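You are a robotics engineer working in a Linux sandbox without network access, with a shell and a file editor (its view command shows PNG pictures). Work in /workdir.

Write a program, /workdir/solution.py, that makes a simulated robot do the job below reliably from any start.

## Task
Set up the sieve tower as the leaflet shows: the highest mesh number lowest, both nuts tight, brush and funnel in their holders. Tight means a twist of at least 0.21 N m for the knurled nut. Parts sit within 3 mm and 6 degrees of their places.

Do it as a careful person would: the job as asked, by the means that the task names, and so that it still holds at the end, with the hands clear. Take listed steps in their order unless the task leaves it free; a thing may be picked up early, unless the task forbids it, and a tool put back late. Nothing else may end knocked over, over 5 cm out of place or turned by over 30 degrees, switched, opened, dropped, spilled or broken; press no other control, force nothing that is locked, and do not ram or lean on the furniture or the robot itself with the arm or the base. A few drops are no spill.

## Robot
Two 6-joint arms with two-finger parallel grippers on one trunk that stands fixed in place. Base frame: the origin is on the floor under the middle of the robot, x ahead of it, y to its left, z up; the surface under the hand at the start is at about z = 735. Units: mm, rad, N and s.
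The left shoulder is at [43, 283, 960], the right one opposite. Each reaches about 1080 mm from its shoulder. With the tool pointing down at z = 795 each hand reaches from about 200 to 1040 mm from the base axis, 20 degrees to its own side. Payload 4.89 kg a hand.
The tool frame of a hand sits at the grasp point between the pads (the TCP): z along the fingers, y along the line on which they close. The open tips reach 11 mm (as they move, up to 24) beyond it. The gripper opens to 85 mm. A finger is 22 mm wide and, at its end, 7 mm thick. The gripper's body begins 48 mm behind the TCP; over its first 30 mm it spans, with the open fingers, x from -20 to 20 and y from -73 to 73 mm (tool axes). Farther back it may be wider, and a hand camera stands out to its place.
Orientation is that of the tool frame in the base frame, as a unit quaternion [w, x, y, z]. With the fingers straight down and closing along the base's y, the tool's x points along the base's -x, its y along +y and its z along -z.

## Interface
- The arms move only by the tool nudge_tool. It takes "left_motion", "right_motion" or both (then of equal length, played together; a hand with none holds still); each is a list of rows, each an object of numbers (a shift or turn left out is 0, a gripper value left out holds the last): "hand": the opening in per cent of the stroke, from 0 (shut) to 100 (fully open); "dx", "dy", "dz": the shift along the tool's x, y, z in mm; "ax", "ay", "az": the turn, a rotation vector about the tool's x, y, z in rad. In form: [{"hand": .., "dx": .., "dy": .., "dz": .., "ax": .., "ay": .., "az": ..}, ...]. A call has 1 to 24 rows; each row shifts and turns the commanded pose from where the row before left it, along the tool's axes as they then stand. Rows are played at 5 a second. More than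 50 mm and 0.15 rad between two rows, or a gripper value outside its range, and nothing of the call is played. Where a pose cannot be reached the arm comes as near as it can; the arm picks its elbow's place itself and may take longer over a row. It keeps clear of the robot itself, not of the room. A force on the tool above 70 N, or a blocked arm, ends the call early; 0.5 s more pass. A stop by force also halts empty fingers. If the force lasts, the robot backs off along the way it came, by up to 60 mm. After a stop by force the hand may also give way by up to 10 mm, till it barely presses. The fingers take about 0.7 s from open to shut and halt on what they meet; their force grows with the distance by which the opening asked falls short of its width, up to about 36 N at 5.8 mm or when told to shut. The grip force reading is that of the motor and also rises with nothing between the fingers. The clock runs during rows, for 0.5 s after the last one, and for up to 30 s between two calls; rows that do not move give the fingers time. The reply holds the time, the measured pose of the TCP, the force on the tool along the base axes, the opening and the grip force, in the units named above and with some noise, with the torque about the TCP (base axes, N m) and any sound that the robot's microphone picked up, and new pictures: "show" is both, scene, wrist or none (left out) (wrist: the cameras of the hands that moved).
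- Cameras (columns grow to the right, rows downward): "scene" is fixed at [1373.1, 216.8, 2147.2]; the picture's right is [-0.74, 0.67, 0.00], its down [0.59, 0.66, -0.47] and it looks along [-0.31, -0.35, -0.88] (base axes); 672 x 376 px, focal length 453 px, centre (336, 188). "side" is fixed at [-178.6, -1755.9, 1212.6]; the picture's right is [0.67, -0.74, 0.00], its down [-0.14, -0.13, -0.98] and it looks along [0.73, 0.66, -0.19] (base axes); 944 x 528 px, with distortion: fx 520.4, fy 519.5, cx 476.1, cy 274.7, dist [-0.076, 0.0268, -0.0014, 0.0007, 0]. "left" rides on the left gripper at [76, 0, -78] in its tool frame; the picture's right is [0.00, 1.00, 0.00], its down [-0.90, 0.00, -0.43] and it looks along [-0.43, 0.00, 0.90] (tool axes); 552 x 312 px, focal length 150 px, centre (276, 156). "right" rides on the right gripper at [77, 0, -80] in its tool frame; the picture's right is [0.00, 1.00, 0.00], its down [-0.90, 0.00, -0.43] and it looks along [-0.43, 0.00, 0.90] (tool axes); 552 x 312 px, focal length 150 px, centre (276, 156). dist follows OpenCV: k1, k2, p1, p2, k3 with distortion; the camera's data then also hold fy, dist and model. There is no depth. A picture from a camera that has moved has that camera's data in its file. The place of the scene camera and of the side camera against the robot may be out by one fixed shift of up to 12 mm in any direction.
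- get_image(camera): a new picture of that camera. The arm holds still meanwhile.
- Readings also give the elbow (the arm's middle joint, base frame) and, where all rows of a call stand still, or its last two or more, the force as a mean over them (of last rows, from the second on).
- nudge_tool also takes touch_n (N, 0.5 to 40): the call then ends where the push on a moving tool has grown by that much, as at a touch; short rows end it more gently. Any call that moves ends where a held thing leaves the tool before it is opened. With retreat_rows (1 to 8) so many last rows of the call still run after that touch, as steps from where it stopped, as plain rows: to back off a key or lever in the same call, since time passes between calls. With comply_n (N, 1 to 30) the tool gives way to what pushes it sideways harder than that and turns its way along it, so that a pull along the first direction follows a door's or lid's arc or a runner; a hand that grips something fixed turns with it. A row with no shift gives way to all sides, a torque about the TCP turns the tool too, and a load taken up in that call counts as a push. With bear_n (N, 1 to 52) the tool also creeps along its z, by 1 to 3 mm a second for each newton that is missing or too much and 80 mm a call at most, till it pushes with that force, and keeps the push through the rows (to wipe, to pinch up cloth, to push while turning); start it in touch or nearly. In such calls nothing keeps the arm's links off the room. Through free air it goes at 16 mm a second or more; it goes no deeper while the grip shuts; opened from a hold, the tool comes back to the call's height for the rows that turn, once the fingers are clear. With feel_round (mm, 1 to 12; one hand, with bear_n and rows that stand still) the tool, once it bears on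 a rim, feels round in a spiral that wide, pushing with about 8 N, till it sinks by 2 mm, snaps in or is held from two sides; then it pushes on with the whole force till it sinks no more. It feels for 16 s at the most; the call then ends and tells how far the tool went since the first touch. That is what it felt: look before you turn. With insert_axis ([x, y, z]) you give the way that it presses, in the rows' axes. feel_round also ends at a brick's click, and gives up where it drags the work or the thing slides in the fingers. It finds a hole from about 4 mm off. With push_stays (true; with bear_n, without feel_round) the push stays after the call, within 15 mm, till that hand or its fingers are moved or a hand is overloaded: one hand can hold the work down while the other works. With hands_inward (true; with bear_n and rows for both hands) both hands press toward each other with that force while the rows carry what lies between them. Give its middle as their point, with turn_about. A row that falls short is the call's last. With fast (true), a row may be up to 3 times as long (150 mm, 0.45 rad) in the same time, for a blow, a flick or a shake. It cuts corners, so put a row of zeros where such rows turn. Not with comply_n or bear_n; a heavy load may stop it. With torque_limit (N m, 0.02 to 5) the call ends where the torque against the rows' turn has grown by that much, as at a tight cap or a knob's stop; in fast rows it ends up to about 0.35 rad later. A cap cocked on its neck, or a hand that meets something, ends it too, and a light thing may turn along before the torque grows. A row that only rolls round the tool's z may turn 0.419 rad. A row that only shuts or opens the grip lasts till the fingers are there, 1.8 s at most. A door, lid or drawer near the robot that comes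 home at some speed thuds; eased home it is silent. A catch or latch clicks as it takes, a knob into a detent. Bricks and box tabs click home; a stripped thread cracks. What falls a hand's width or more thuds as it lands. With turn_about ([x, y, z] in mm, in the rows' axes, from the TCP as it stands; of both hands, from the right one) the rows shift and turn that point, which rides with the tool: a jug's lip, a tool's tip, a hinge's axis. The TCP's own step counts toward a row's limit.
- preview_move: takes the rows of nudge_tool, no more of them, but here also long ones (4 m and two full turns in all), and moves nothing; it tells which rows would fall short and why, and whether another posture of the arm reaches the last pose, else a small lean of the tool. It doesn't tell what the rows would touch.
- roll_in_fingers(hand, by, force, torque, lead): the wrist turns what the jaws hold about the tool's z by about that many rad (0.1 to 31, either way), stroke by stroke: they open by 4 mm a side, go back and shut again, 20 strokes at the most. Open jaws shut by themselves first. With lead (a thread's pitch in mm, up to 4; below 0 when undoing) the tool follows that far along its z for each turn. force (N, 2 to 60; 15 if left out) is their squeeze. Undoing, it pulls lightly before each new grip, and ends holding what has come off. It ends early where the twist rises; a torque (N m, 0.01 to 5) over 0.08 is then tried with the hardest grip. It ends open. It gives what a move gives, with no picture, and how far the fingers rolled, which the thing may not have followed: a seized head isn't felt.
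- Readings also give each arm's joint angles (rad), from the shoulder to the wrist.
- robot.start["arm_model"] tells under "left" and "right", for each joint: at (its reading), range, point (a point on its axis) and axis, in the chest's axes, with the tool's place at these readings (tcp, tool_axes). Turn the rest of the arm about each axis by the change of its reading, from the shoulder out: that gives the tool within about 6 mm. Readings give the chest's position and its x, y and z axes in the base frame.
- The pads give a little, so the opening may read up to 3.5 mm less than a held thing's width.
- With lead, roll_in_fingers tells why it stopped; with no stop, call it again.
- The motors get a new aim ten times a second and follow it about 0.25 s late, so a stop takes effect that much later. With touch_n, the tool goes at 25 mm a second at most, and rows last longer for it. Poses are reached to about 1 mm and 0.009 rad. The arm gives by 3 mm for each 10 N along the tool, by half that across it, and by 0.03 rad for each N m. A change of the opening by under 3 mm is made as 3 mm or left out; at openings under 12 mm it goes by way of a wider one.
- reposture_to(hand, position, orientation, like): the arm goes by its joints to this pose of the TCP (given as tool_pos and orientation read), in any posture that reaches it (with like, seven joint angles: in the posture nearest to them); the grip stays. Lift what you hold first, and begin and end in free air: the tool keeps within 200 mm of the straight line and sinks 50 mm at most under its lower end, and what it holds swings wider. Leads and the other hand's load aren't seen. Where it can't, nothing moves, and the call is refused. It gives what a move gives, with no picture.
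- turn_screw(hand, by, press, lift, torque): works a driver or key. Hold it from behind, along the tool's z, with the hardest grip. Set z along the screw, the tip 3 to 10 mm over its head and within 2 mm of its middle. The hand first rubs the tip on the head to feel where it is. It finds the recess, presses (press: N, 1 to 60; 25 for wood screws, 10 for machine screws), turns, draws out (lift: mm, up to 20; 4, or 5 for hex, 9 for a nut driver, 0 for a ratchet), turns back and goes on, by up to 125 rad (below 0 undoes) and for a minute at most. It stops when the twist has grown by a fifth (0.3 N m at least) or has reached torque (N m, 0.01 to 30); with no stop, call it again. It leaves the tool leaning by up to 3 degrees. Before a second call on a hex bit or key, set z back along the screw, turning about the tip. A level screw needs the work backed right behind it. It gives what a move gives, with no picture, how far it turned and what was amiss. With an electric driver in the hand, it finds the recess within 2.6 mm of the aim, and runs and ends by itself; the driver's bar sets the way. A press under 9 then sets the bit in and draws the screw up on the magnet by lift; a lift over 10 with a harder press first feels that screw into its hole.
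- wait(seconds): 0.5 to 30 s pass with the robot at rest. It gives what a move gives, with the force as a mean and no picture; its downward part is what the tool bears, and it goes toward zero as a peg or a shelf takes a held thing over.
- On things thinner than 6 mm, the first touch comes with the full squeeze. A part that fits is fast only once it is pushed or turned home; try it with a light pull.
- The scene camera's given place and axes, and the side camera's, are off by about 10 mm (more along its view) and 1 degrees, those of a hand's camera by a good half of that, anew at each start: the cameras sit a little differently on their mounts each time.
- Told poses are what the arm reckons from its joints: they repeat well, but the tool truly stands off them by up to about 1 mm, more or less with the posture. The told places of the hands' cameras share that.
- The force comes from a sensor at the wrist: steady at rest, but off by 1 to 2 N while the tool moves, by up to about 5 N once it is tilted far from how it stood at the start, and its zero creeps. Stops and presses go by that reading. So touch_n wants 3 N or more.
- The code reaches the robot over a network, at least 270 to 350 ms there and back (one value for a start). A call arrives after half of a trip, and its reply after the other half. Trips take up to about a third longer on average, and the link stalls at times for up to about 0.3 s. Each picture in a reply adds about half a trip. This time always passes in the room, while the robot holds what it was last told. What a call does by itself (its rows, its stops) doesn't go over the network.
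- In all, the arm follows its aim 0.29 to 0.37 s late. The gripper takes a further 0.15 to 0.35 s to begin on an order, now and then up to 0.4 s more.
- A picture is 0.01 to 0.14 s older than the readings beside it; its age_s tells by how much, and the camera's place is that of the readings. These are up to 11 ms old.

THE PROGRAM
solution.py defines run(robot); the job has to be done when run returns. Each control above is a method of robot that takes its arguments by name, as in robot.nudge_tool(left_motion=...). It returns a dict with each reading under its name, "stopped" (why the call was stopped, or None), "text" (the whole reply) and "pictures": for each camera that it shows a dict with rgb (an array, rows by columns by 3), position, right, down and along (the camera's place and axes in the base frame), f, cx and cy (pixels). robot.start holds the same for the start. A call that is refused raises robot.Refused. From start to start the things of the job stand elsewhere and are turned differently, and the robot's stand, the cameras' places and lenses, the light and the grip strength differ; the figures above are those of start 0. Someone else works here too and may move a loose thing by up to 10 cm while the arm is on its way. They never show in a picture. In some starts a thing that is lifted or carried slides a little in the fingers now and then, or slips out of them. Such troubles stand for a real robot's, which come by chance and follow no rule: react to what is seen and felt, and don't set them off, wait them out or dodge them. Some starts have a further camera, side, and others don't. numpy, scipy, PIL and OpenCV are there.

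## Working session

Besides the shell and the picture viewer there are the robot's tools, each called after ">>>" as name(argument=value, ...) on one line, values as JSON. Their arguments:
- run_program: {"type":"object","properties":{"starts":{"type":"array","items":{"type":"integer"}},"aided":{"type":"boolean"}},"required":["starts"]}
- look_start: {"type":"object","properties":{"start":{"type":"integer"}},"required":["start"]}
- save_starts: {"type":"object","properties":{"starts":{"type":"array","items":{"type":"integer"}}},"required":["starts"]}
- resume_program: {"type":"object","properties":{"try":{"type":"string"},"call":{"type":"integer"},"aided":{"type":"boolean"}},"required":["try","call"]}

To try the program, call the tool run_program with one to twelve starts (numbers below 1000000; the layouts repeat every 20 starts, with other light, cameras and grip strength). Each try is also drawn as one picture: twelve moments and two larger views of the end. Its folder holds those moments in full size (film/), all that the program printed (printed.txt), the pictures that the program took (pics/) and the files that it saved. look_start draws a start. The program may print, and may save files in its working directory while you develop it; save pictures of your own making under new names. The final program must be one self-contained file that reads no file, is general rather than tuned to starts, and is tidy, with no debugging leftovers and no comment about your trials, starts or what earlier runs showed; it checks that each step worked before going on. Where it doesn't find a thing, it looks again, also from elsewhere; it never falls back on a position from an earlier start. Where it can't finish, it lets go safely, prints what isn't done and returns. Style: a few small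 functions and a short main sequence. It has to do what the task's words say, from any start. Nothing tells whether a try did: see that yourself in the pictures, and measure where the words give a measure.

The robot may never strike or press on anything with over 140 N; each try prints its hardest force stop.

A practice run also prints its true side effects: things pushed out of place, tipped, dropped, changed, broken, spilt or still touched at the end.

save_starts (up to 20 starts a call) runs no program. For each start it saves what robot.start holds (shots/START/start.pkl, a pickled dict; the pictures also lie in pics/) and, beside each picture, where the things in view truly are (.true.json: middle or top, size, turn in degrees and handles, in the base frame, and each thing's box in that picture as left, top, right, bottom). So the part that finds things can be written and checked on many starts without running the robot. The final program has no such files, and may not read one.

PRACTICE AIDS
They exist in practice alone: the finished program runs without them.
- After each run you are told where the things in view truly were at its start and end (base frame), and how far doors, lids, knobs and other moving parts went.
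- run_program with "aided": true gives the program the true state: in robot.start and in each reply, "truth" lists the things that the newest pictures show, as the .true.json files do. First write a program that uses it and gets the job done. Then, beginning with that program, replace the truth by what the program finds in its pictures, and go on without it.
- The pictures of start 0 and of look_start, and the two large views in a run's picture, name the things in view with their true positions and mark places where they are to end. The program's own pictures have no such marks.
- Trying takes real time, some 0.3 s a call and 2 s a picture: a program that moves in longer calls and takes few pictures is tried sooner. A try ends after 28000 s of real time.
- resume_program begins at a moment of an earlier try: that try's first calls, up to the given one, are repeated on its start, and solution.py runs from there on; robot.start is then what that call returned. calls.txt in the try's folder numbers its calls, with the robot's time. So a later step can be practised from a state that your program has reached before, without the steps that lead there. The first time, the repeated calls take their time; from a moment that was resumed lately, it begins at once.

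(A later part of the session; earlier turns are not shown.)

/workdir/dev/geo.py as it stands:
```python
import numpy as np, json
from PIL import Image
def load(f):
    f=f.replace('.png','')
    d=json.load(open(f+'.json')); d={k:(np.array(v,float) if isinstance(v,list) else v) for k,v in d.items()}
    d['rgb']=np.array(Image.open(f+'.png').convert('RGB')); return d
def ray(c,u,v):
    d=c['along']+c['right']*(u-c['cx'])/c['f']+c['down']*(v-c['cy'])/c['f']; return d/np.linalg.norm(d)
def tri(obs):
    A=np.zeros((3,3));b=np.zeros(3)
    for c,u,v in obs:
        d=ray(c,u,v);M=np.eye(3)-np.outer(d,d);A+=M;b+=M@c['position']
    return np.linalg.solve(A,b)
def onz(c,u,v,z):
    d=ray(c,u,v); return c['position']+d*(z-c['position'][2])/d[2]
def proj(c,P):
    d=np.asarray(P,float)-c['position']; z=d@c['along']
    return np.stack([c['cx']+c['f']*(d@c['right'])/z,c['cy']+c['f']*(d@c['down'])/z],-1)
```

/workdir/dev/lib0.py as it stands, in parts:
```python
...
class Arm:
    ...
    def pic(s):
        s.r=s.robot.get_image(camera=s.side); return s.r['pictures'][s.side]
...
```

View /workdir/v/a.png

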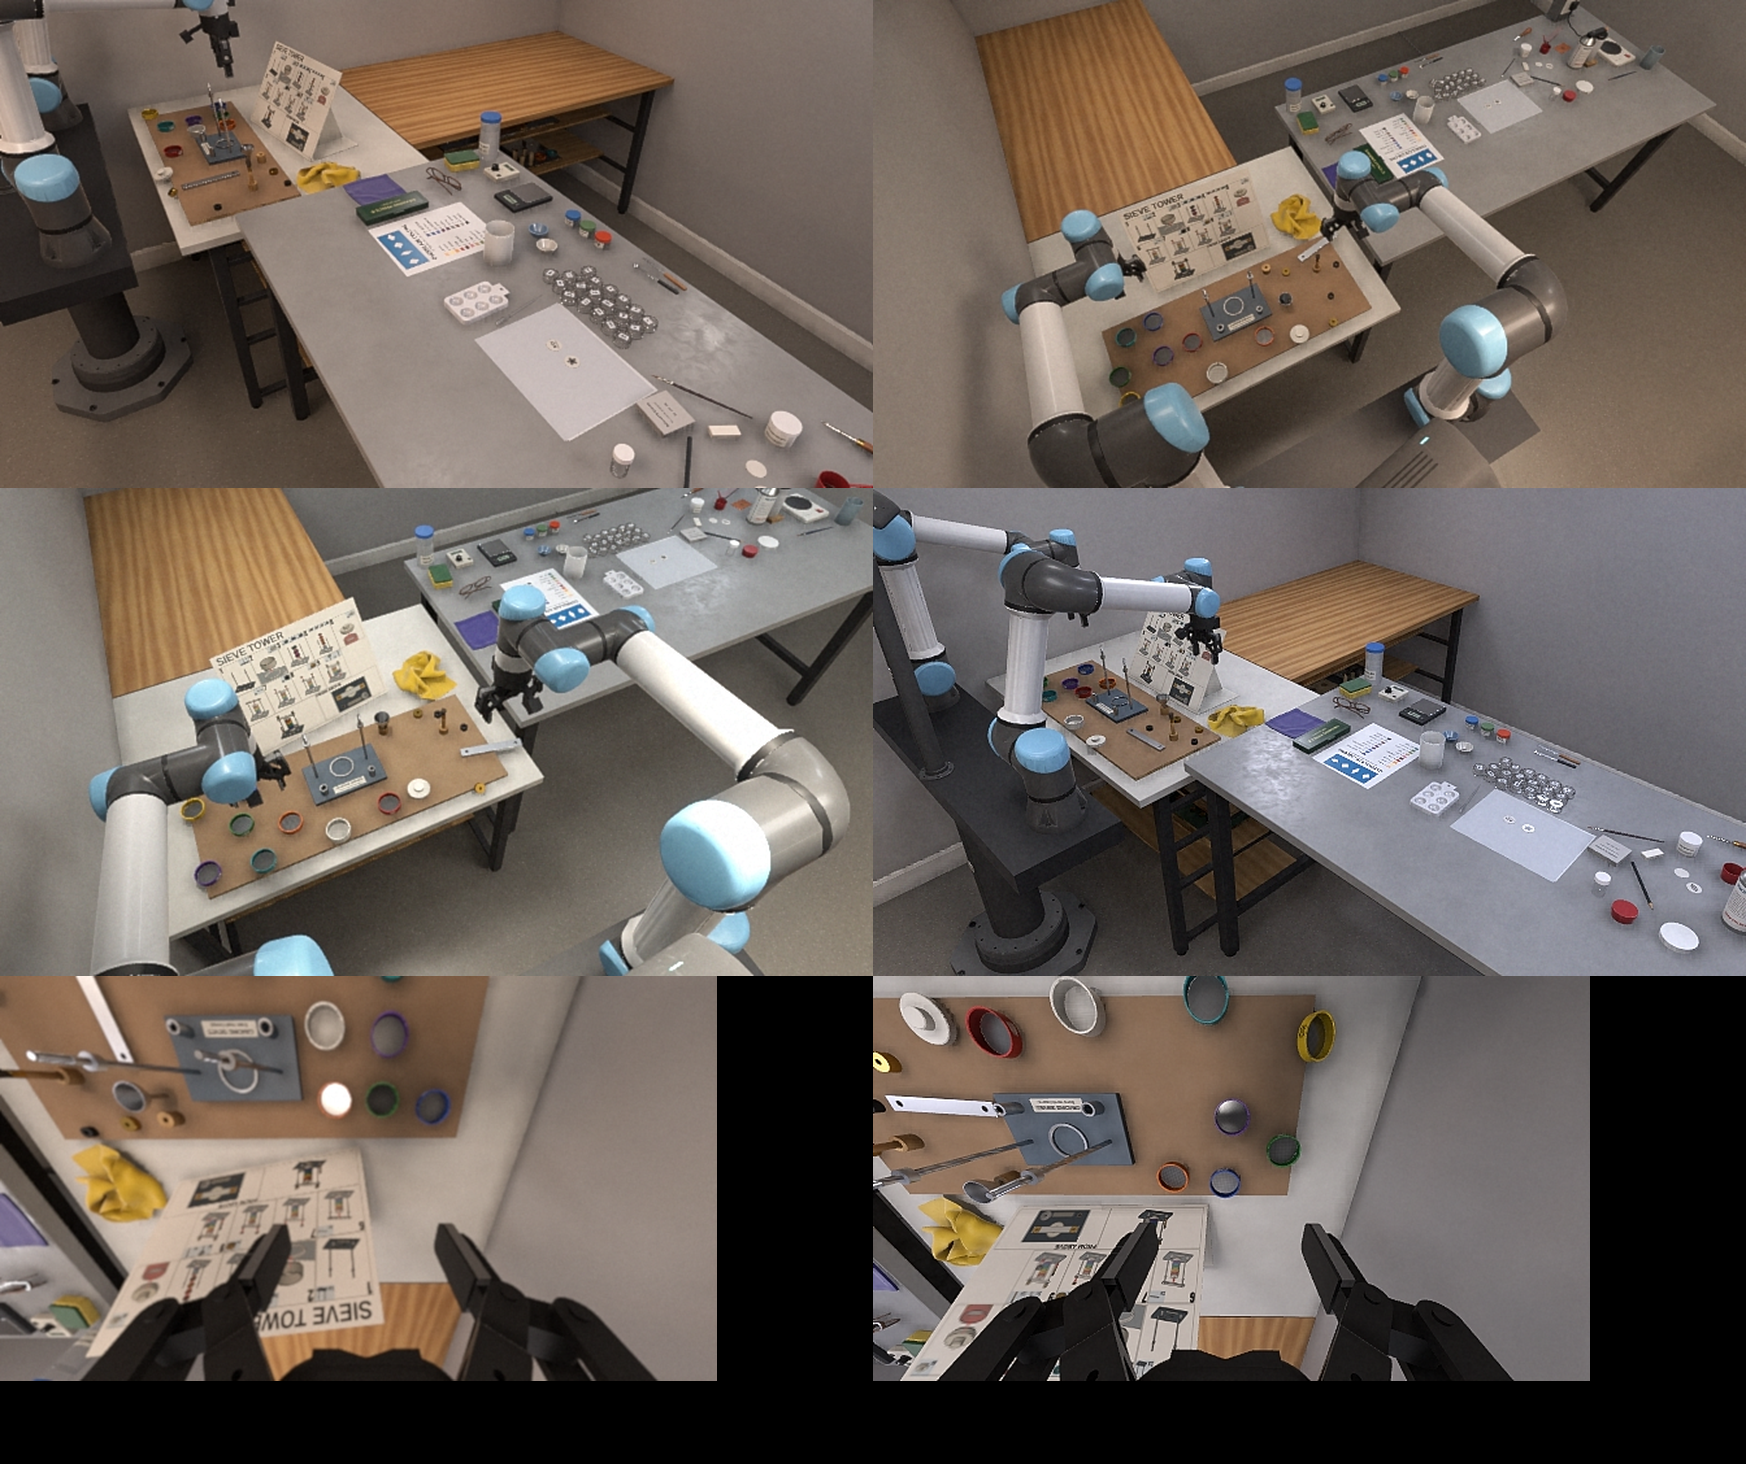

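```bash
cd /workdir; mkdir -p data; for s in 0 7 11 13 14 16; do cp runs/006_start$s/log.pkl data/a$s.pkl; done; cat >> dev/geo.py <<'EOF'
import cv2,pickle
def ortho(c,x0,x1,y0,y1,z,s=2):
    X,Y=np.meshgrid(np.arange(x1,x0,-1/s),np.arange(y1,y0,-1/s),indexing='ij')
    uv=proj(c,np.stack([X,Y,np.full_like(X,z)],-1)).astype(np.float32)
    return cv2.remap(c['rgb'],uv[...,0]-.5,uv[...,1]-.5,cv2.INTER_CUBIC)
def grid(ims,cols,out):
    h=max(i.shape[0] for i in ims);w=max(i.shape[1] for i in ims)
    W=np.zeros((h*((len(ims)+cols-1)//cols),w*cols,3),np.uint8)
    for k,i in enumerate(ims): W[h*(k//cols):h*(k//cols)+i.shape[0],w*(k%cols):w*(k%cols)+i.shape[1]]=i
    Image.fromarray(W).save(out)
EOF
python3 -c "
import sys; sys.path.insert(0,'dev')
from geo import *
D=pickle.load(open('data/a13.pkl','rb'))
print([(l['side'][0],l['tag']) for l in D['log']])
L=[l for l in D['log'] if l['side']=='right' and l['tag'] in('base','high')][:9]
grid([l['pic']['rgb'] for l in L],3,'v/a.png')
"
```

```text
[('l', 'high'), ('l', 'high'), ('l', 'base'), ('l', 'base'), ('l', 'base'), ('l', 'base'), ('l', 'base'), ('l', 'base'), ('l', 'base'), ('l', 'base'), ('l', 'base'), ('l', 'survey'), ('l', 'survey'), ('l', 'survey'), ('l', 'survey'), ('l', 'catch pan'), ('l', 'catch pan'), ('l', 'yellow sieve'), ('l', 'yellow sieve'), ('l', 'orange sieve'), ('l', 'orange sieve'), ('r', 'high'), ('r', 'high'), ('r', 'base'), ('r', 'base'), ('r', 'base'), ('r', 'base'), ('r', 'base'), ('r', 'base'), ('r', 'base'), ('r', 'base'), ('r', 'base'), ('r', 'survey'), ('r', 'survey'), ('r', 'survey'), ('r', 'survey'), ('r', 'sieve lid'), ('r', 'sieve lid'), ('r', 'clamp bar'), ('r', 'clamp bar'), ('r', 'rubber buffer'), ('r', 'rubber buffer'), ('r', 'rubber buffer'), ('r', 'rubber buffer'), ('r', 'sieve brush'),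 ('r', 'sieve brush'), ('r', 'powder funnel'), ('r', 'powder funnel'), ('r', 'knurled nut'), ('r', 'knurled nut'), ('r', 'knurled nut'), ('r', 'knurled nut')]
```

View /workdir/v/a.png

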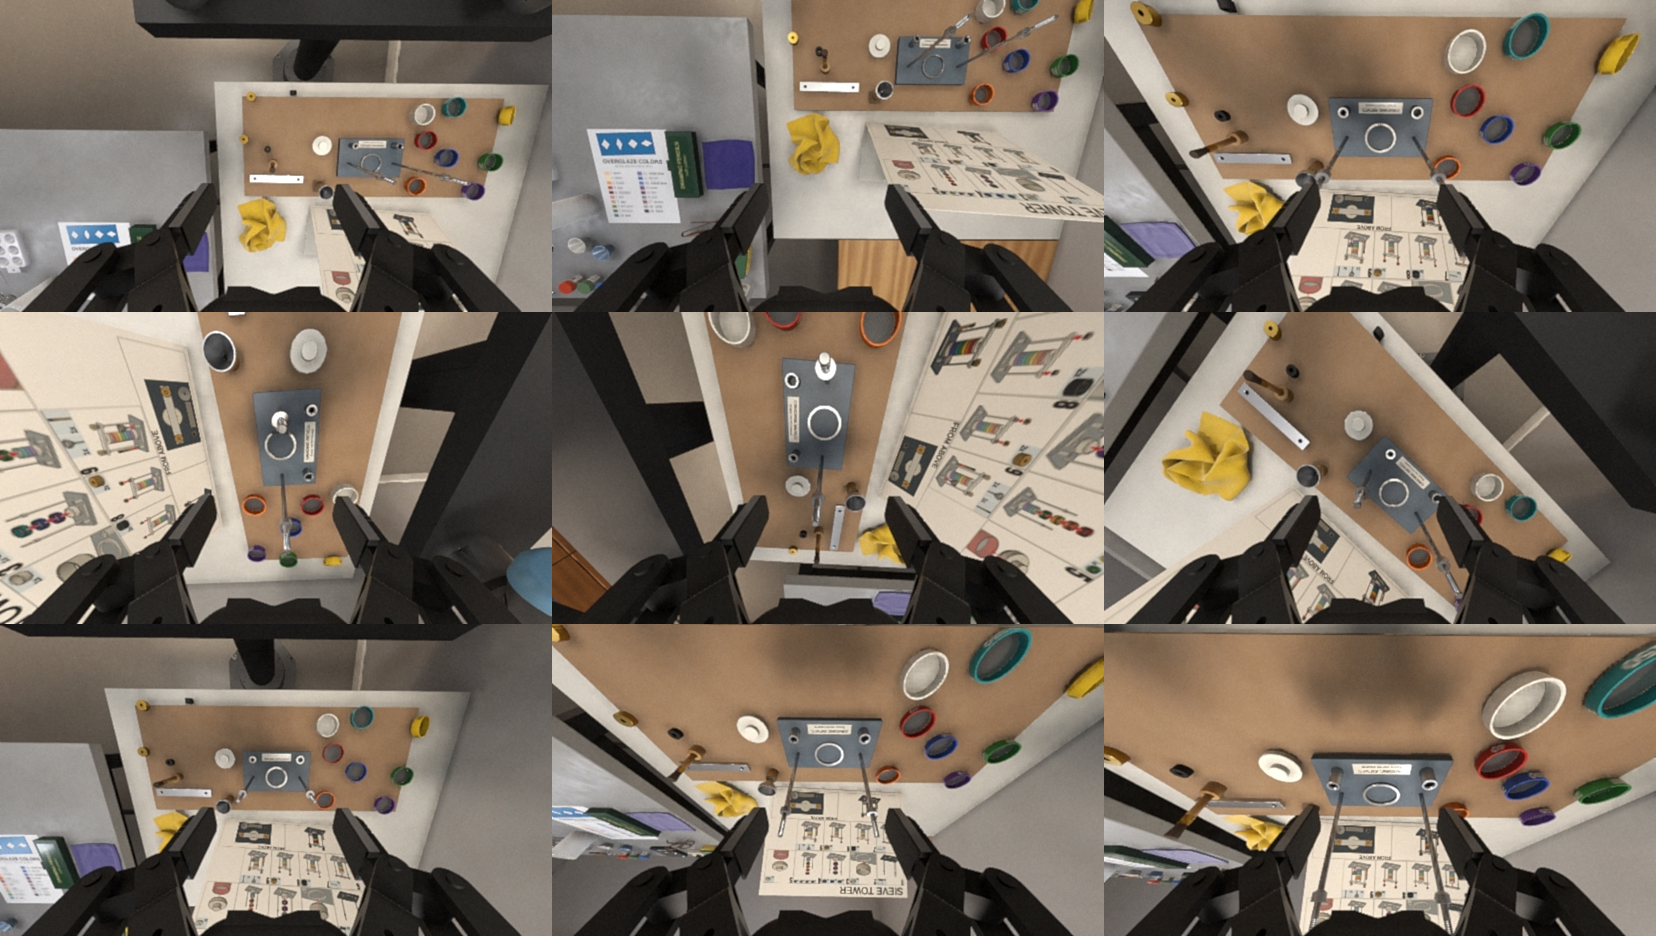

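```bash
cd /workdir; cat > dev/ef.py <<'EOF'
import numpy as np, cv2, pickle
from scipy.spatial.transform import Rotation as Rot
from scipy.optimize import least_squares
from PIL import Image
np.set_printoptions(precision=3,suppress=True,linewidth=170)
def rotm(v): return cv2.Rodrigues(np.asarray(v,float))[0]
class View:
    def __init__(s,pic):
        s.rgb=pic['rgb']; s.f=pic['f']; s.c=np.array([pic['cx'],pic['cy']])-.5
        s.R0=Rot.from_matrix(np.stack([pic['right'],pic['down'],pic['along']],1)).as_matrix(); s.p0=np.array(pic['position'],float)
        s.img=cv2.GaussianBlur(cv2.cvtColor(s.rgb.astype(np.float32)/255,cv2.COLOR_RGB2Lab),(0,0),.6)
        s.set(np.zeros(6))
    def set(s,k):
        s.p=s.p0+s.R0@k[:3]; s.R=s.R0@rotm(k[3:6]/150)
    def proj(s,P):
        d=(P-s.p)@s.R; return s.c+s.f*d[...,:2]/np.maximum(d[...,2:],1)
    def onz(s,uv,z):
        d=np.concatenate([(np.asarray(uv,float)-s.c)/s.f,np.ones(np.shape(uv)[:-1]+(1,))],-1)@s.R.T
        return s.p+d*((z-s.p[2])/d[...,2:])
FING=np.zeros((312,552),np.uint8)
cv2.fillPoly(FING,[np.array([(0,270),(75,222),(135,212),(175,172),(222,172),(222,222),(205,268),(347,268),(330,222),(330,172),(377,172),(417,212),(477,222),(552,270),(552,312),(0,312)])],1)
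def seek(v,P,T,k,mask=FING):
    uv=v.proj(P); t=v.proj(P+T*.1)-uv; t/=np.linalg.norm(t,axis=1,keepdims=True)+1e-9; n=t[:,::-1]*[1,-1]
    o=np.arange(-k-.5,k+.6,.5)
    S=(uv[:,None,None]+o[None,:,None,None]*n[:,None,None]+np.array([-1,0,1.])[None,None,:,None]*t[:,None,None]).astype(np.float32)
    I=cv2.remap(v.img,S.reshape(len(P),-1,2),None,cv2.INTER_CUBIC,borderMode=cv2.BORDER_REPLICATE).reshape(len(P),len(o),3,3).mean(2)
    g=np.linalg.norm(I[:,2:]-I[:,:-2],axis=2); o=o[1:-1]
    pk=np.zeros_like(g); pk[:,1:-1]=g[:,1:-1]*((g[:,1:-1]>=g[:,:-2])&(g[:,1:-1]>=g[:,2:]))
    j=np.clip((pk*np.exp(-.5*(o/(k*.6))**2)).argmax(1),1,len(o)-2); i=np.arange(len(P))
    a,b,c=g[i,j-1],g[i,j],g[i,j+1]
    off=o[j]+.5*np.clip((a-c)/(2*(a-2*b+c)-1e-9),-.5,.5)
    ui=np.round(uv).astype(int); ok=(ui[:,0]>2)&(ui[:,0]<549)&(ui[:,1]>2)&(ui[:,1]<309)
    ok[ok]&=mask[ui[ok,1],ui[ok,0]]==0
    w=ok*np.minimum(pk[i,j]/6,1)*(pk[i,j]>1)
    return uv+off[:,None]*n,n,w
def line(a,b,n):
    a,b=np.array(a,float),np.array(b,float); t=(np.arange(n)+.5)/n
    return a+t[:,None]*(b-a),np.tile((b-a)/np.linalg.norm(b-a),(n,1))
def circ(c,r,n):
    a=np.arange(n)*2*np.pi/n; e=np.stack([np.cos(a),np.sin(a),0*a],1)
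    return np.array(c)+r*e,np.stack([-e[:,1],e[:,0],0*a],1),e
def box(eye,x0,x1,y0,y1,z0,z1,sp=6,tops=True):
    out=[]; C=[(x0,y0),(x1,y0),(x1,y1),(x0,y1)]
    for i in range(4):
        a,b=np.array(C[i]),np.array(C[(i+1)%4]); nrm=np.array([[0,-1],[1,0],[0,1],[-1,0]][i]); n=sp[i%2]
        vis=(eye[:2]-a)@nrm>0
        P,T=line([*a,z1],[*b,z1],n); out.append((P,T,np.full(n,tops or not vis)))
        P,T=line([*a,z0],[*b,z0],n); out.append((P,T,np.full(n,vis and z0!=z1)))
    return out
def cyl(eye,x,y,r,z0,z1,hole=None,n=32,ns=6,top=True,bot=True):
    out=[]
    for z,sg,on in((z1,1,top),(z0,-1,bot)):
        P,T,e=circ([x,y,z],r,n); face=sg*(eye[2]-z)>0
        out.append((P,T,(face|(((eye-P)*e).sum(1)>0))&on))
        if hole: P,T,e=circ([x,y,z],hole,n//2); out.append((P,T,np.full(n//2,face and on)))
    d=eye[:2]-[x,y]; D=np.linalg.norm(d); a=np.arctan2(d[1],d[0]); b=np.arccos(min(r/D,1))
    for q in(a+b,a-b):
        c=[x+r*np.cos(q),y+r*np.sin(q)]; P,T=line([*c,z0],[*c,z1],ns); out.append((P,T,np.full(ns,D>r*1.3)))
    return out
def cat(L): return [np.concatenate(x) for x in zip(*L)]
def draw(v,P,s=4,bx=None,Q=None):
    im=cv2.resize(v.rgb,None,fx=s,fy=s,interpolation=cv2.INTER_CUBIC); uv=v.proj(P)
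    for u in (uv+.5)*s:
        if np.abs(u).max()<1e4: cv2.circle(im,(int(u[0]),int(u[1])),1,(0,255,0),-1)
    if bx is not None:
        m=(uv.min(0)+uv.max(0))/2; a=np.clip(((m-bx/2)*s).astype(int),0,None); im=im[a[1]:a[1]+bx*s,a[0]:a[0]+bx*s]
    return im
EOF
python3 -c "
import sys; sys.path.insert(0,'dev')
from geo import *
D=pickle.load(open('data/a13.pkl','rb'));B=D['B']
L=[l for l in D['log'] if l['side']=='right' and l['tag'] in('base','high')]
ims=[ortho(L[i]['pic'],B[0]-300,B[0]+200,B[1]-500,B[1]+650,747,1.4) for i in (6,)]
for im in ims:
    for y in range(-500,650,50): cv2.putText(im,str(y),(int((650-y)*1.4),12),0,.4,(255,0,0)); cv2.line(im,(int((650-y)*1.4),0),(int((650-y)*1.4),700),(255,0,0) if y==0 else (90,90,200))
    for x in range(-300,200,50): cv2.putText(im,str(x),(0,int((200-x)*1.4)),0,.4,(255,0,0)); cv2.line(im,(0,int((200-x)*1.4)),(1700,int((200-x)*1.4)),(90,90,200))
grid(ims,1,'v/a.png')
"
```

```text
(no output)
```

View /workdir/v/a.png

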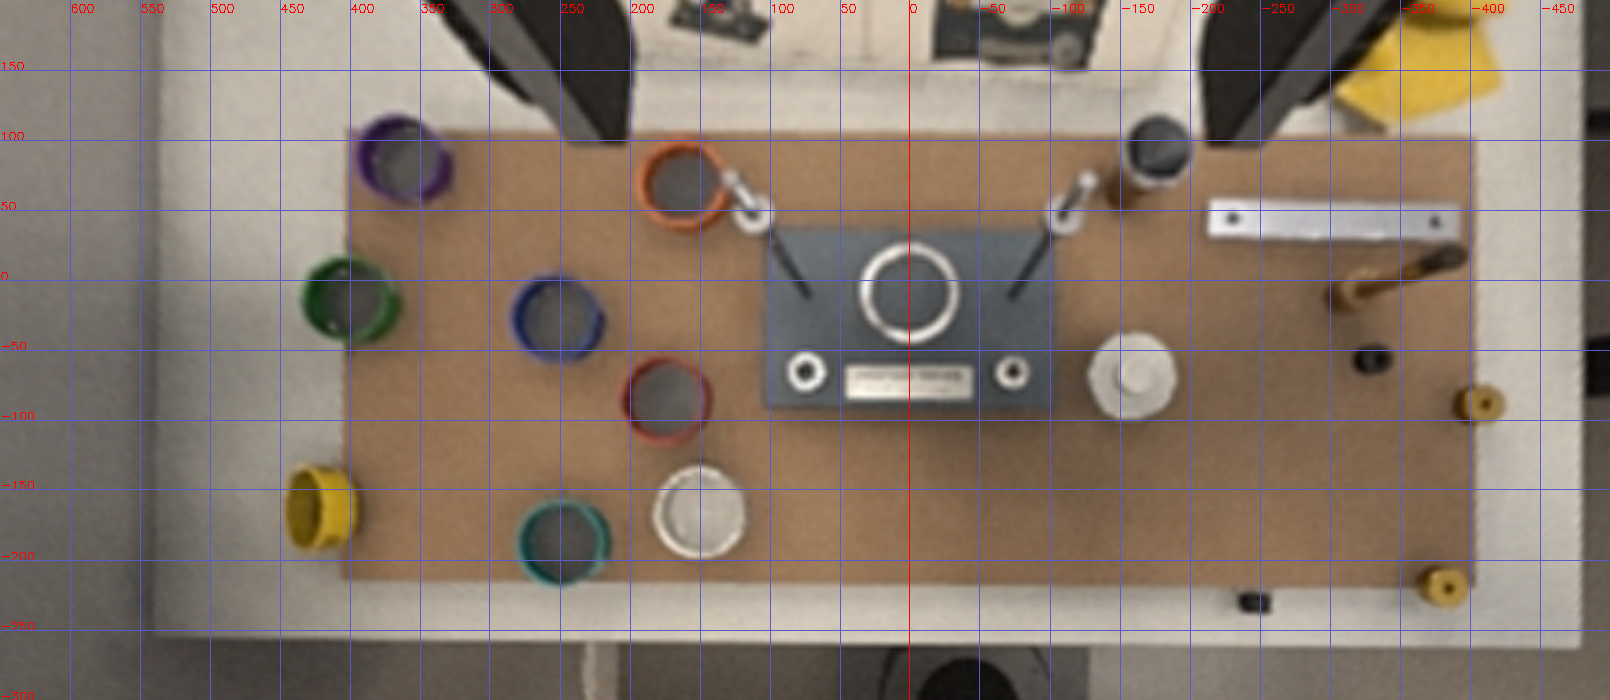

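```bash
cd /workdir; cat > dev/fitgeo.py <<'EOF'
import sys; sys.path.insert(0,'dev')
from ef import *
from geo import grid
G0=dict(px0=-78,px1=43,py=99,pz=761,ro=34,ri=29.5,rz=767,rod=70,colz=900,colh=7,colr=9,top=940,hx=-58,hy=66,hr0=11,hr1=10,hi0=6,hi1=5,hz=790,lx0=-76,lx1=-52,ly=43,mx0=-209,mx1=111,my=401,mc=0)
N=list(G0)
def model(eye,g,stage):
    L=box(eye,g['px0'],g['px1'],-g['py'],g['py'],747,g['pz'],(12,20))
    L+=box(eye,g['mx0'],g['mx1'],g['mc']-g['my'],g['mc']+g['my'],735,747,(16,40),tops=False)
    if stage>0:
        L+=cyl(eye,0,0,g['ro'],g['pz'],g['rz'],g['ri'],ns=1,bot=False)
        L+=box(eye,g['lx0'],g['lx1'],-g['ly'],g['ly'],g['pz'],g['pz'],(4,10))
    if stage>1:
        for s,r,i in((1,'hr0','hi0'),(-1,'hr1','hi1')):
            L+=cyl(eye,g['hx'],s*g['hy'],g[r],g['pz'],g['hz'],g[i],n=16,ns=3,bot=False)
            L+=cyl(eye,0,s*g['rod'],g['colr'],g['colz']-g['colh'],g['colz'],n=16,ns=1)
            L+=cyl(eye,0,s*g['rod'],4,g['colz']+12,g['top'],n=8,ns=6,bot=False)
    return cat(L)
def world(q,P): return P@rotm([0,0,q[2]/200]).T+[q[0],q[1],q[3]]
def local(q,p): return (p-[q[0],q[1],q[3]])@rotm([0,0,q[2]/200])
sets=[]
for s in (0,7,11,13,14,16):
    D=pickle.load(open(f'data/a{s}.pkl','rb'))
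    for h in('left','right'):
        V=[View(l['pic']) for l in D['log'] if l['side']==h and l['tag'] in('base',)]
        sets.append(dict(s=s,h=h,V=V,x=np.array([0,0,0,0,0,0,*D['B'][:2],0,0.]),B=D['B']))
def resid(S,x,g,stage,obs):
    r=[]
    for v,(m,e,n,w,eye) in zip(S['V'],obs):
        v.set(x[:6]); P=model(eye,g,stage)[0][m]
        r.append(((v.proj(world(x[6:],P))-e)*n).sum(1))
    return np.concatenate(r)
g=dict(G0)
for it,(k,stage,free) in enumerate([(8,0,0),(6,0,0),(4,0,0),(3,0,1),(3,1,1),(3,2,1),(3,2,1),(2.5,2,1),(2,2,1),(2,2,1),(1.5,2,1),(1.5,2,1)]):
    H=np.zeros((len(sets)*10+len(N),)*2); b=np.zeros(len(H)); rms=[]
    for si,S in enumerate(sets):
        obs=[];x=S['x']
        for v in S['V']:
            v.set(x[:6]); eye=local(x[6:],v.p); P,T,m=model(eye,g,stage)
            e,n,w=seek(v,world(x[6:],P[m]),T[m],k); obs.append((m,e,n,w,eye))
        r=resid(S,x,g,stage,obs); w=np.concatenate([o[3] for o in obs])/(1+(r/(k*.25))**2)**1.5
        J=[(resid(S,x+np.eye(10)[i]*.01,g,stage,obs)-r)/.01 for i in range(10)]
        J+=[(resid(S,x,{**g,n:g[n]+.01},stage,obs)-r)/.01 if free else r*0 for n in N]
        J=np.array(J).T; ix=np.r_[si*10:si*10+10,len(sets)*10:len(H)]
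        H[np.ix_(ix,ix)]+=J.T@(J*w[:,None]); b[ix]+=J.T@(r*w); rms.append(np.sqrt((w*r*r).sum()/w.sum()))
        H[si*10+9,si*10+9]+=10; b[si*10+9]+=10*x[9]
    d=-np.linalg.solve(H+np.eye(len(H))*.05,b)
    for si,S in enumerate(sets): S['x']=S['x']+d[si*10:si*10+10]
    for i,n in enumerate(N): g[n]+=d[len(sets)*10+i]
    print(k,np.round(rms,2))
print({k:round(float(v),2) for k,v in g.items()})
for S in sets: print(S['s'],S['h'],S['x']-np.r_[np.zeros(6),S['B'][:2],0,0])
pickle.dump({(S['s'],S['h']):S['x'] for S in sets},open('data/cal.pkl','wb'))
ims=[]
for S,i in((sets[1],6),(sets[1],0),(sets[7],6),(sets[7],7)):
    v=S['V'][i];x=S['x'];v.set(x[:6]);P,T,m=model(local(x[6:],v.p),g,2); P=P[m];P=P[(np.abs(P[:,1])<110)&(P[:,0]>-100)&(P[:,0]<60)]
    ims.append(draw(v,world(x[6:],P),4,200))
grid(ims,2,'v/a.png')
EOF
time python3 dev/fitgeo.py
```

```text
8 [1.7  1.25 1.47 1.34 1.48 1.7  1.51 1.56 1.61 1.45 1.84 1.74]
6 [1.2  0.83 1.   0.77 0.86 0.85 1.11 1.07 1.   0.98 1.3  1.23]
4 [0.78 0.55 0.61 0.53 0.54 0.5  0.76 0.7  0.69 0.59 0.87 0.87]
3 [0.59 0.43 0.43 0.41 0.4  0.39 0.58 0.49 0.55 0.42 0.68 0.64]
3 [0.52 0.43 0.44 0.42 0.4  0.42 0.54 0.44 0.51 0.41 0.7  0.62]
3 [0.53 0.44 0.45 0.44 0.42 0.44 0.53 0.45 0.52 0.44 0.67 0.59]
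3 [0.53 0.42 0.42 0.43 0.4  0.41 0.48 0.42 0.48 0.42 0.66 0.55]
2.5 [0.46 0.36 0.35 0.35 0.34 0.35 0.38 0.35 0.39 0.35 0.55 0.45]
2 [0.39 0.3  0.29 0.3  0.29 0.3  0.3  0.29 0.32 0.29 0.44 0.36]
2 [0.38 0.29 0.29 0.29 0.28 0.3  0.29 0.29 0.31 0.29 0.44 0.34]
1.5 [0.29 0.23 0.23 0.24 0.23 0.24 0.24 0.23 0.25 0.23 0.34 0.27]
1.5 [0.28 0.23 0.23 0.24 0.23 0.24 0.24 0.23 0.24 0.23 0.34 0.26]
{'px0': -75.5, 'px1': 40.85, 'py': 99.69, 'pz': 762.75, 'ro': 32.06, 'ri': 29.24, 'rz': 764.76, 'rod': 70.27, 'colz': 901.26, 'colh': 7.89, 'colr': 8.09, 'top': 940.72, 'hx': -58.33, 'hy': 66.01, 'hr0': 8.94, 'hr1': 8.0, 'hi0': 7.45, 'hi1': 5.47, 'hz': 789.96, 'lx0': -75.66, 'lx1': -54.1, 'ly': 42.65, 'mx0': -206.05, 'mx1': 113.76, 'my': 399.95, 'mc': 0.01}
0 left [  5.51    1.811 -15.147   0.476  -0.4    -1.347  -3.603   2.      0.025  -0.023]
0 right [ 6.275  5.101  4.915  1.623 -0.894 -0.52  -3.202  1.29   0.138 -0.259]
7 left [ 2.514  1.323  7.055 -0.215  1.427 -0.735 -2.966  1.355  0.105  0.058]
7 right [-1.013 -0.589 -3.03  -1.364  1.367  0.037 -3.77   1.497  0.073 -0.208]
11 left [-2.312 -1.886 -5.92  -1.479  0.038 -1.401 -3.762  2.385  0.246 -0.053]
11 right [-2.47   0.331  1.818 -0.88  -0.555  0.855 -2.768  1.212 -0.342 -0.089]
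13 left [ 7.553 -0.497 -6.58   0.465  0.593  0.265 -1.323  0.925 -0.032  0.193]
13 right [ 0.179  2.223  6.63  -1.24   0.398 -0.786 -2.813  1.814 -0.307 -0.152]
14 left [-1.502 -1.948  0.487  1.461 -0.917  0.504 -2.161  0.857 -0.084 -0.091]
14 right [ 3.496 -1.729  8.843 -0.716  0.124 -0.932 -3.091  1.294 -0.412 -0.154]
16 left [ -5.606  -1.244 -10.698  -2.588  -0.4     2.153  -3.152   1.586  -2.329  -0.021]
16 right [-1.497  5.458  7.708  0.155 -0.82  -0.644 -2.966  2.34  -0.116  0.004]
real	0m48.110s
user	1m0.300s
sys	0m0.582s
```

View /workdir/v/a.png

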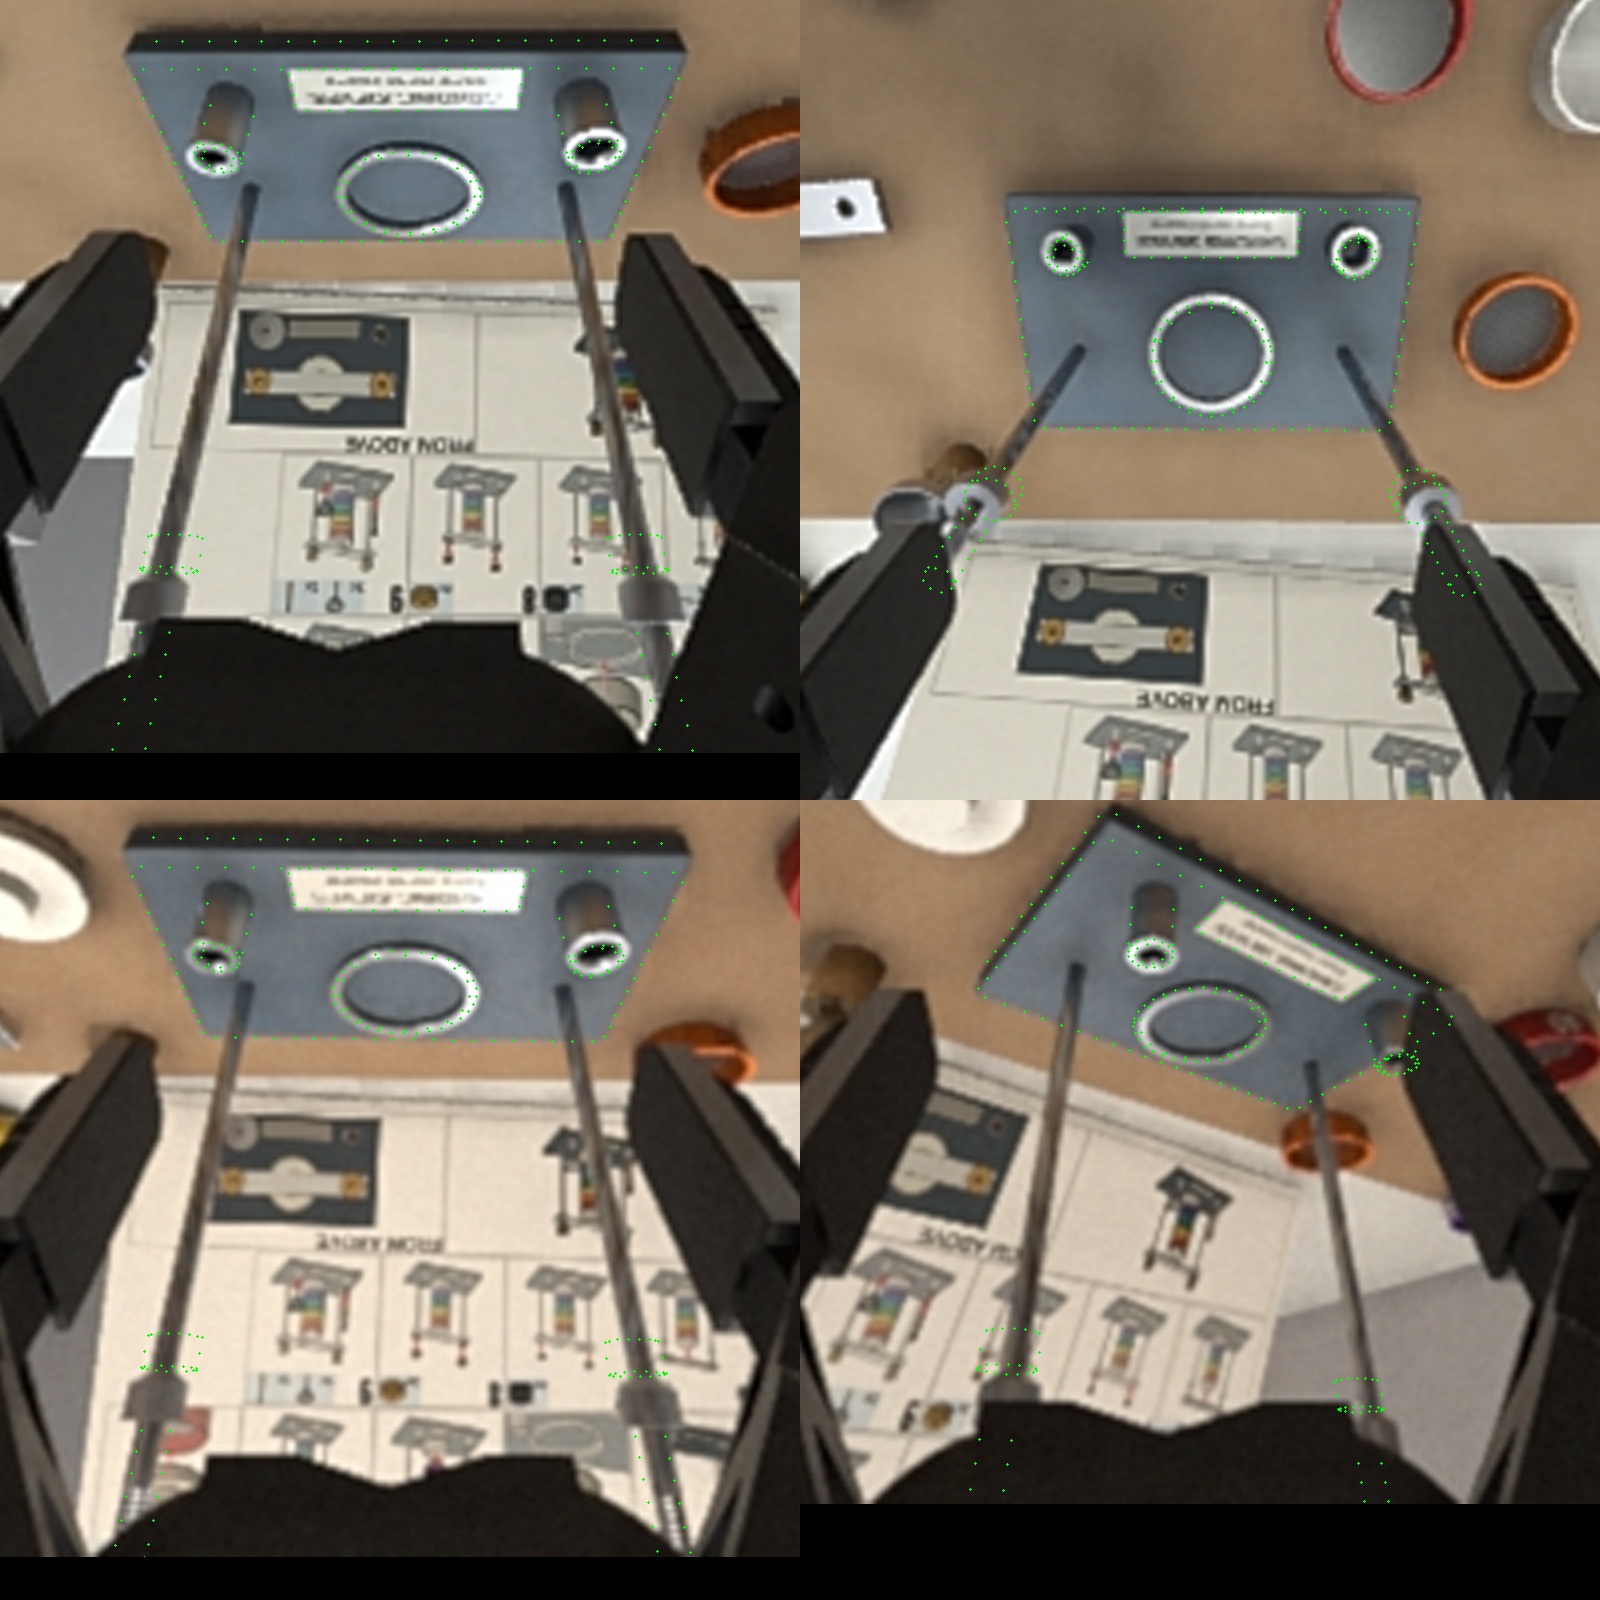

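```bash
cd /workdir; python3 - <<'EOF'
s=open('dev/fitgeo.py').read()
import re
s=re.sub(r"G0=dict\(.*\)\n","G0=dict(px0=-82,px1=41,py=100,pz=762,ro=35,ri=30,rz=767,rod=70,colz=909,colh=8,colr=8,top=950,hx=-58,hy=66,hr0=11.5,hr1=10,hi0=6.5,hi1=5,hz=792,lx0=-75.5,lx1=-54,ly=42.5,mx0=-206,mx1=114,my=400,mc=0)\n",s,1)
s=s.replace("*D['B'][:2],0,0.])","*(D['B'][:2]+[-3,1.5]),0,0.])").replace("[(8,0,0),(6,0,0),(4,0,0),(3,0,1),(3,1,1),(3,2,1),(3,2,1),","[(8,0,0),(8,0,0),(6,0,0),(5,0,0),(4,0,0),(3,0,0),(3,0,1),(2,1,1),(2,2,1),(2,2,1),")
s=s.replace("(sets[1],6),(sets[1],0),(sets[7],6),(sets[7],7)","(sets[1],6),(sets[1],5),(sets[7],1),(sets[7],7)")
open('dev/fitgeo.py','w').write(s)
EOF
export OMP_NUM_THREADS=1; time python3 dev/fitgeo.py | tail -15
```

```text
1.5 [0.24 0.23 0.22 0.22 0.22 0.23 0.23 0.22 0.24 0.22 0.22 0.23]
1.5 [0.24 0.23 0.22 0.22 0.22 0.23 0.22 0.22 0.23 0.22 0.22 0.23]
{'px0': -80.39, 'px1': 43.36, 'py': 99.67, 'pz': 762.67, 'ro': 33.1, 'ri': 29.65, 'rz': 767.37, 'rod': 69.89, 'colz': 911.04, 'colh': 8.06, 'colr': 7.37, 'top': 950.1, 'hx': -58.37, 'hy': 66.03, 'hr0': 10.49, 'hr1': 9.27, 'hi0': 6.96, 'hi1': 4.29, 'hz': 792.25, 'lx0': -73.05, 'lx1': -51.53, 'ly': 42.6, 'mx0': -203.43, 'mx1': 116.16, 'my': 399.67, 'mc': 0.05}
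0 left [  4.123   2.058 -16.12    0.571   0.154  -1.231  -6.03    2.025  -0.131  -0.024]
0 right [ 6.382  5.17   5.233  1.608 -0.93  -0.57  -5.56   1.153  0.158 -0.216]
7 left [ 2.526  1.67   7.433 -0.126  1.412 -0.735 -5.394  1.267  0.11   0.094]
7 right [-1.022 -0.571 -2.773 -1.38   1.358  0.036 -6.182  1.388  0.051 -0.232]
11 left [-2.361 -1.565 -5.669 -1.363  0.058 -1.446 -6.232  2.3    0.328 -0.024]
11 right [-2.249  0.66   2.237 -0.694 -0.556  0.867 -5.327  1.402 -0.304 -0.199]
13 left [ 7.593 -0.573 -6.4    0.397  0.624  0.178 -3.732  1.075  0.09   0.263]
13 right [ 0.083  2.502  6.977 -1.174  0.457 -0.855 -5.257  1.839 -0.225 -0.093]
14 left [-1.636 -1.983  0.668  1.444 -0.872  0.487 -4.679  0.939 -0.024 -0.05 ]
14 right [ 3.251 -1.403  9.264 -0.646  0.224 -0.996 -5.488  1.358 -0.297 -0.164]
16 left [ -3.979   2.338 -15.231  -1.78   -1.495   0.687  -5.172   1.648   0.286   0.147]
16 right [-1.885  6.386  8.109  0.389 -0.606 -0.695 -5.304  2.718  0.07   0.107]<stdin>:3: DeprecationWarning: 'count' is passed as positional argument

real	0m44.621s
user	0m44.323s
sys	0m0.412s
```

View /workdir/v/a.png

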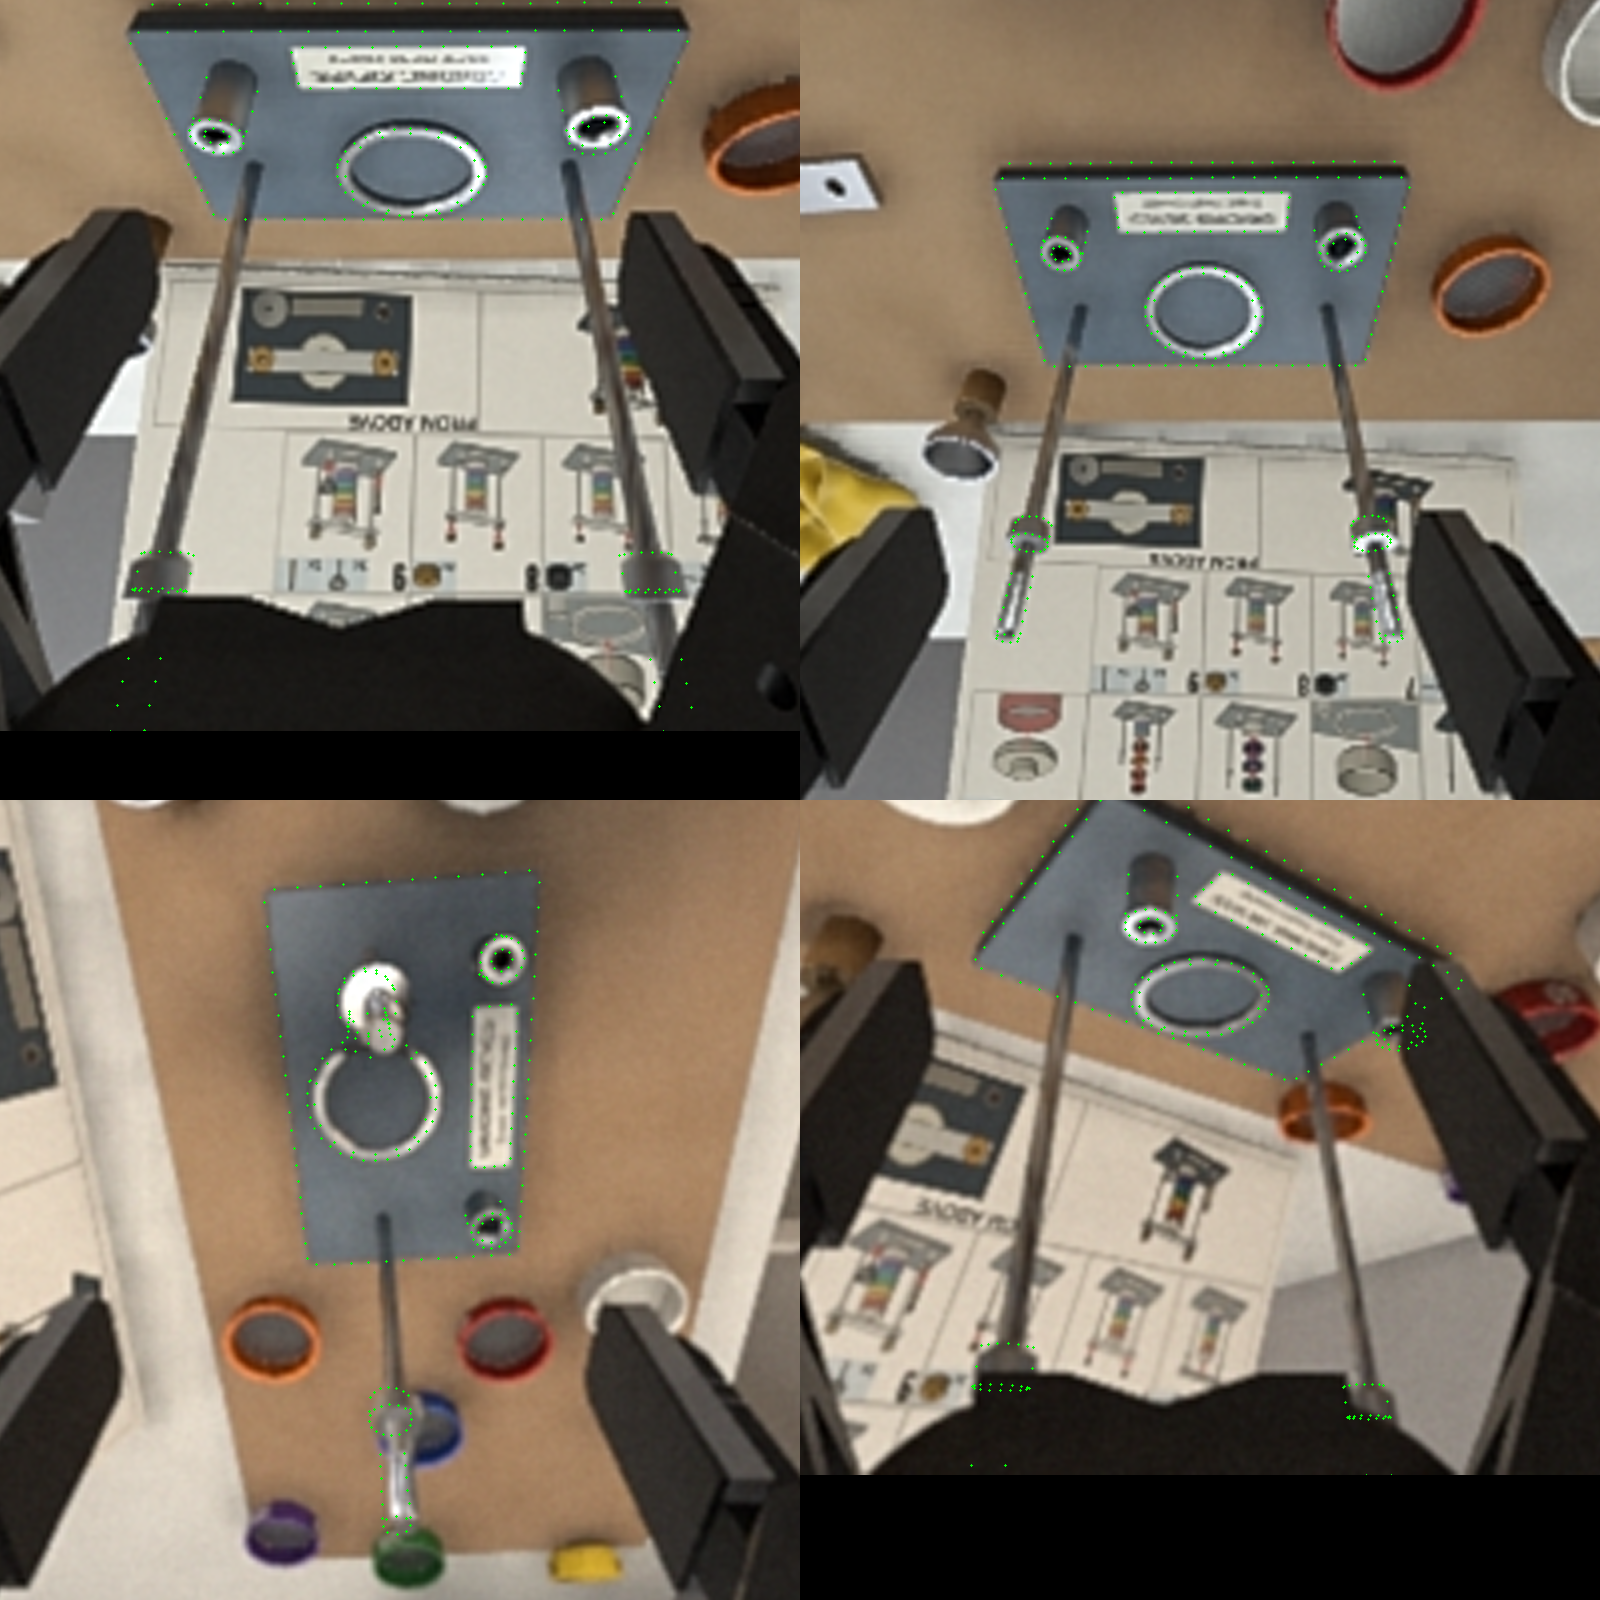

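```bash
cd /workdir; cat > dev/crops.py <<'EOF'
import sys; sys.path.insert(0,'dev')
from ef import *
from geo import grid
cal=pickle.load(open('data/cal.pkl','rb')); ims=[]
names=sys.argv[1].split(','); sz=int(sys.argv[2]); sc=int(sys.argv[3]); cols=int(sys.argv[4]); step=int(sys.argv[5])
for s in (0,7,11,13,14,16):
    D=pickle.load(open(f'data/a{s}.pkl','rb'))
    for l in D['log'][::step]:
        if not any(n in l['tag'] for n in names): continue
        v=View(l['pic']); v.set(cal[s,l['side']][:6])
        t=min((t for t in D['truth'] if t['name']==l['tag']),key=lambda t:np.linalg.norm(np.array(t['centre'])[:2]-l['p'][:2]))
        uv=v.proj(np.array(t['centre'],float))
        im=cv2.getRectSubPix(v.rgb,(sz,sz),tuple(map(float,uv))); im=cv2.resize(im,None,fx=sc,fy=sc,interpolation=cv2.INTER_CUBIC)[::-1,::-1].copy()
        cv2.putText(im,f"{s} t{t['tilt']}",(2,12),0,.45,(0,255,255)); ims.append(im)
grid(ims,cols,'v/a.png')
EOF
python3 dev/crops.py "pan,yellow,orange,lid,funnel" 76 3 8 1; cp v/a.png v/b.png;  python3 dev/crops.py "nut,buffer" 44 4 10 1
```

```text
(no output)
```

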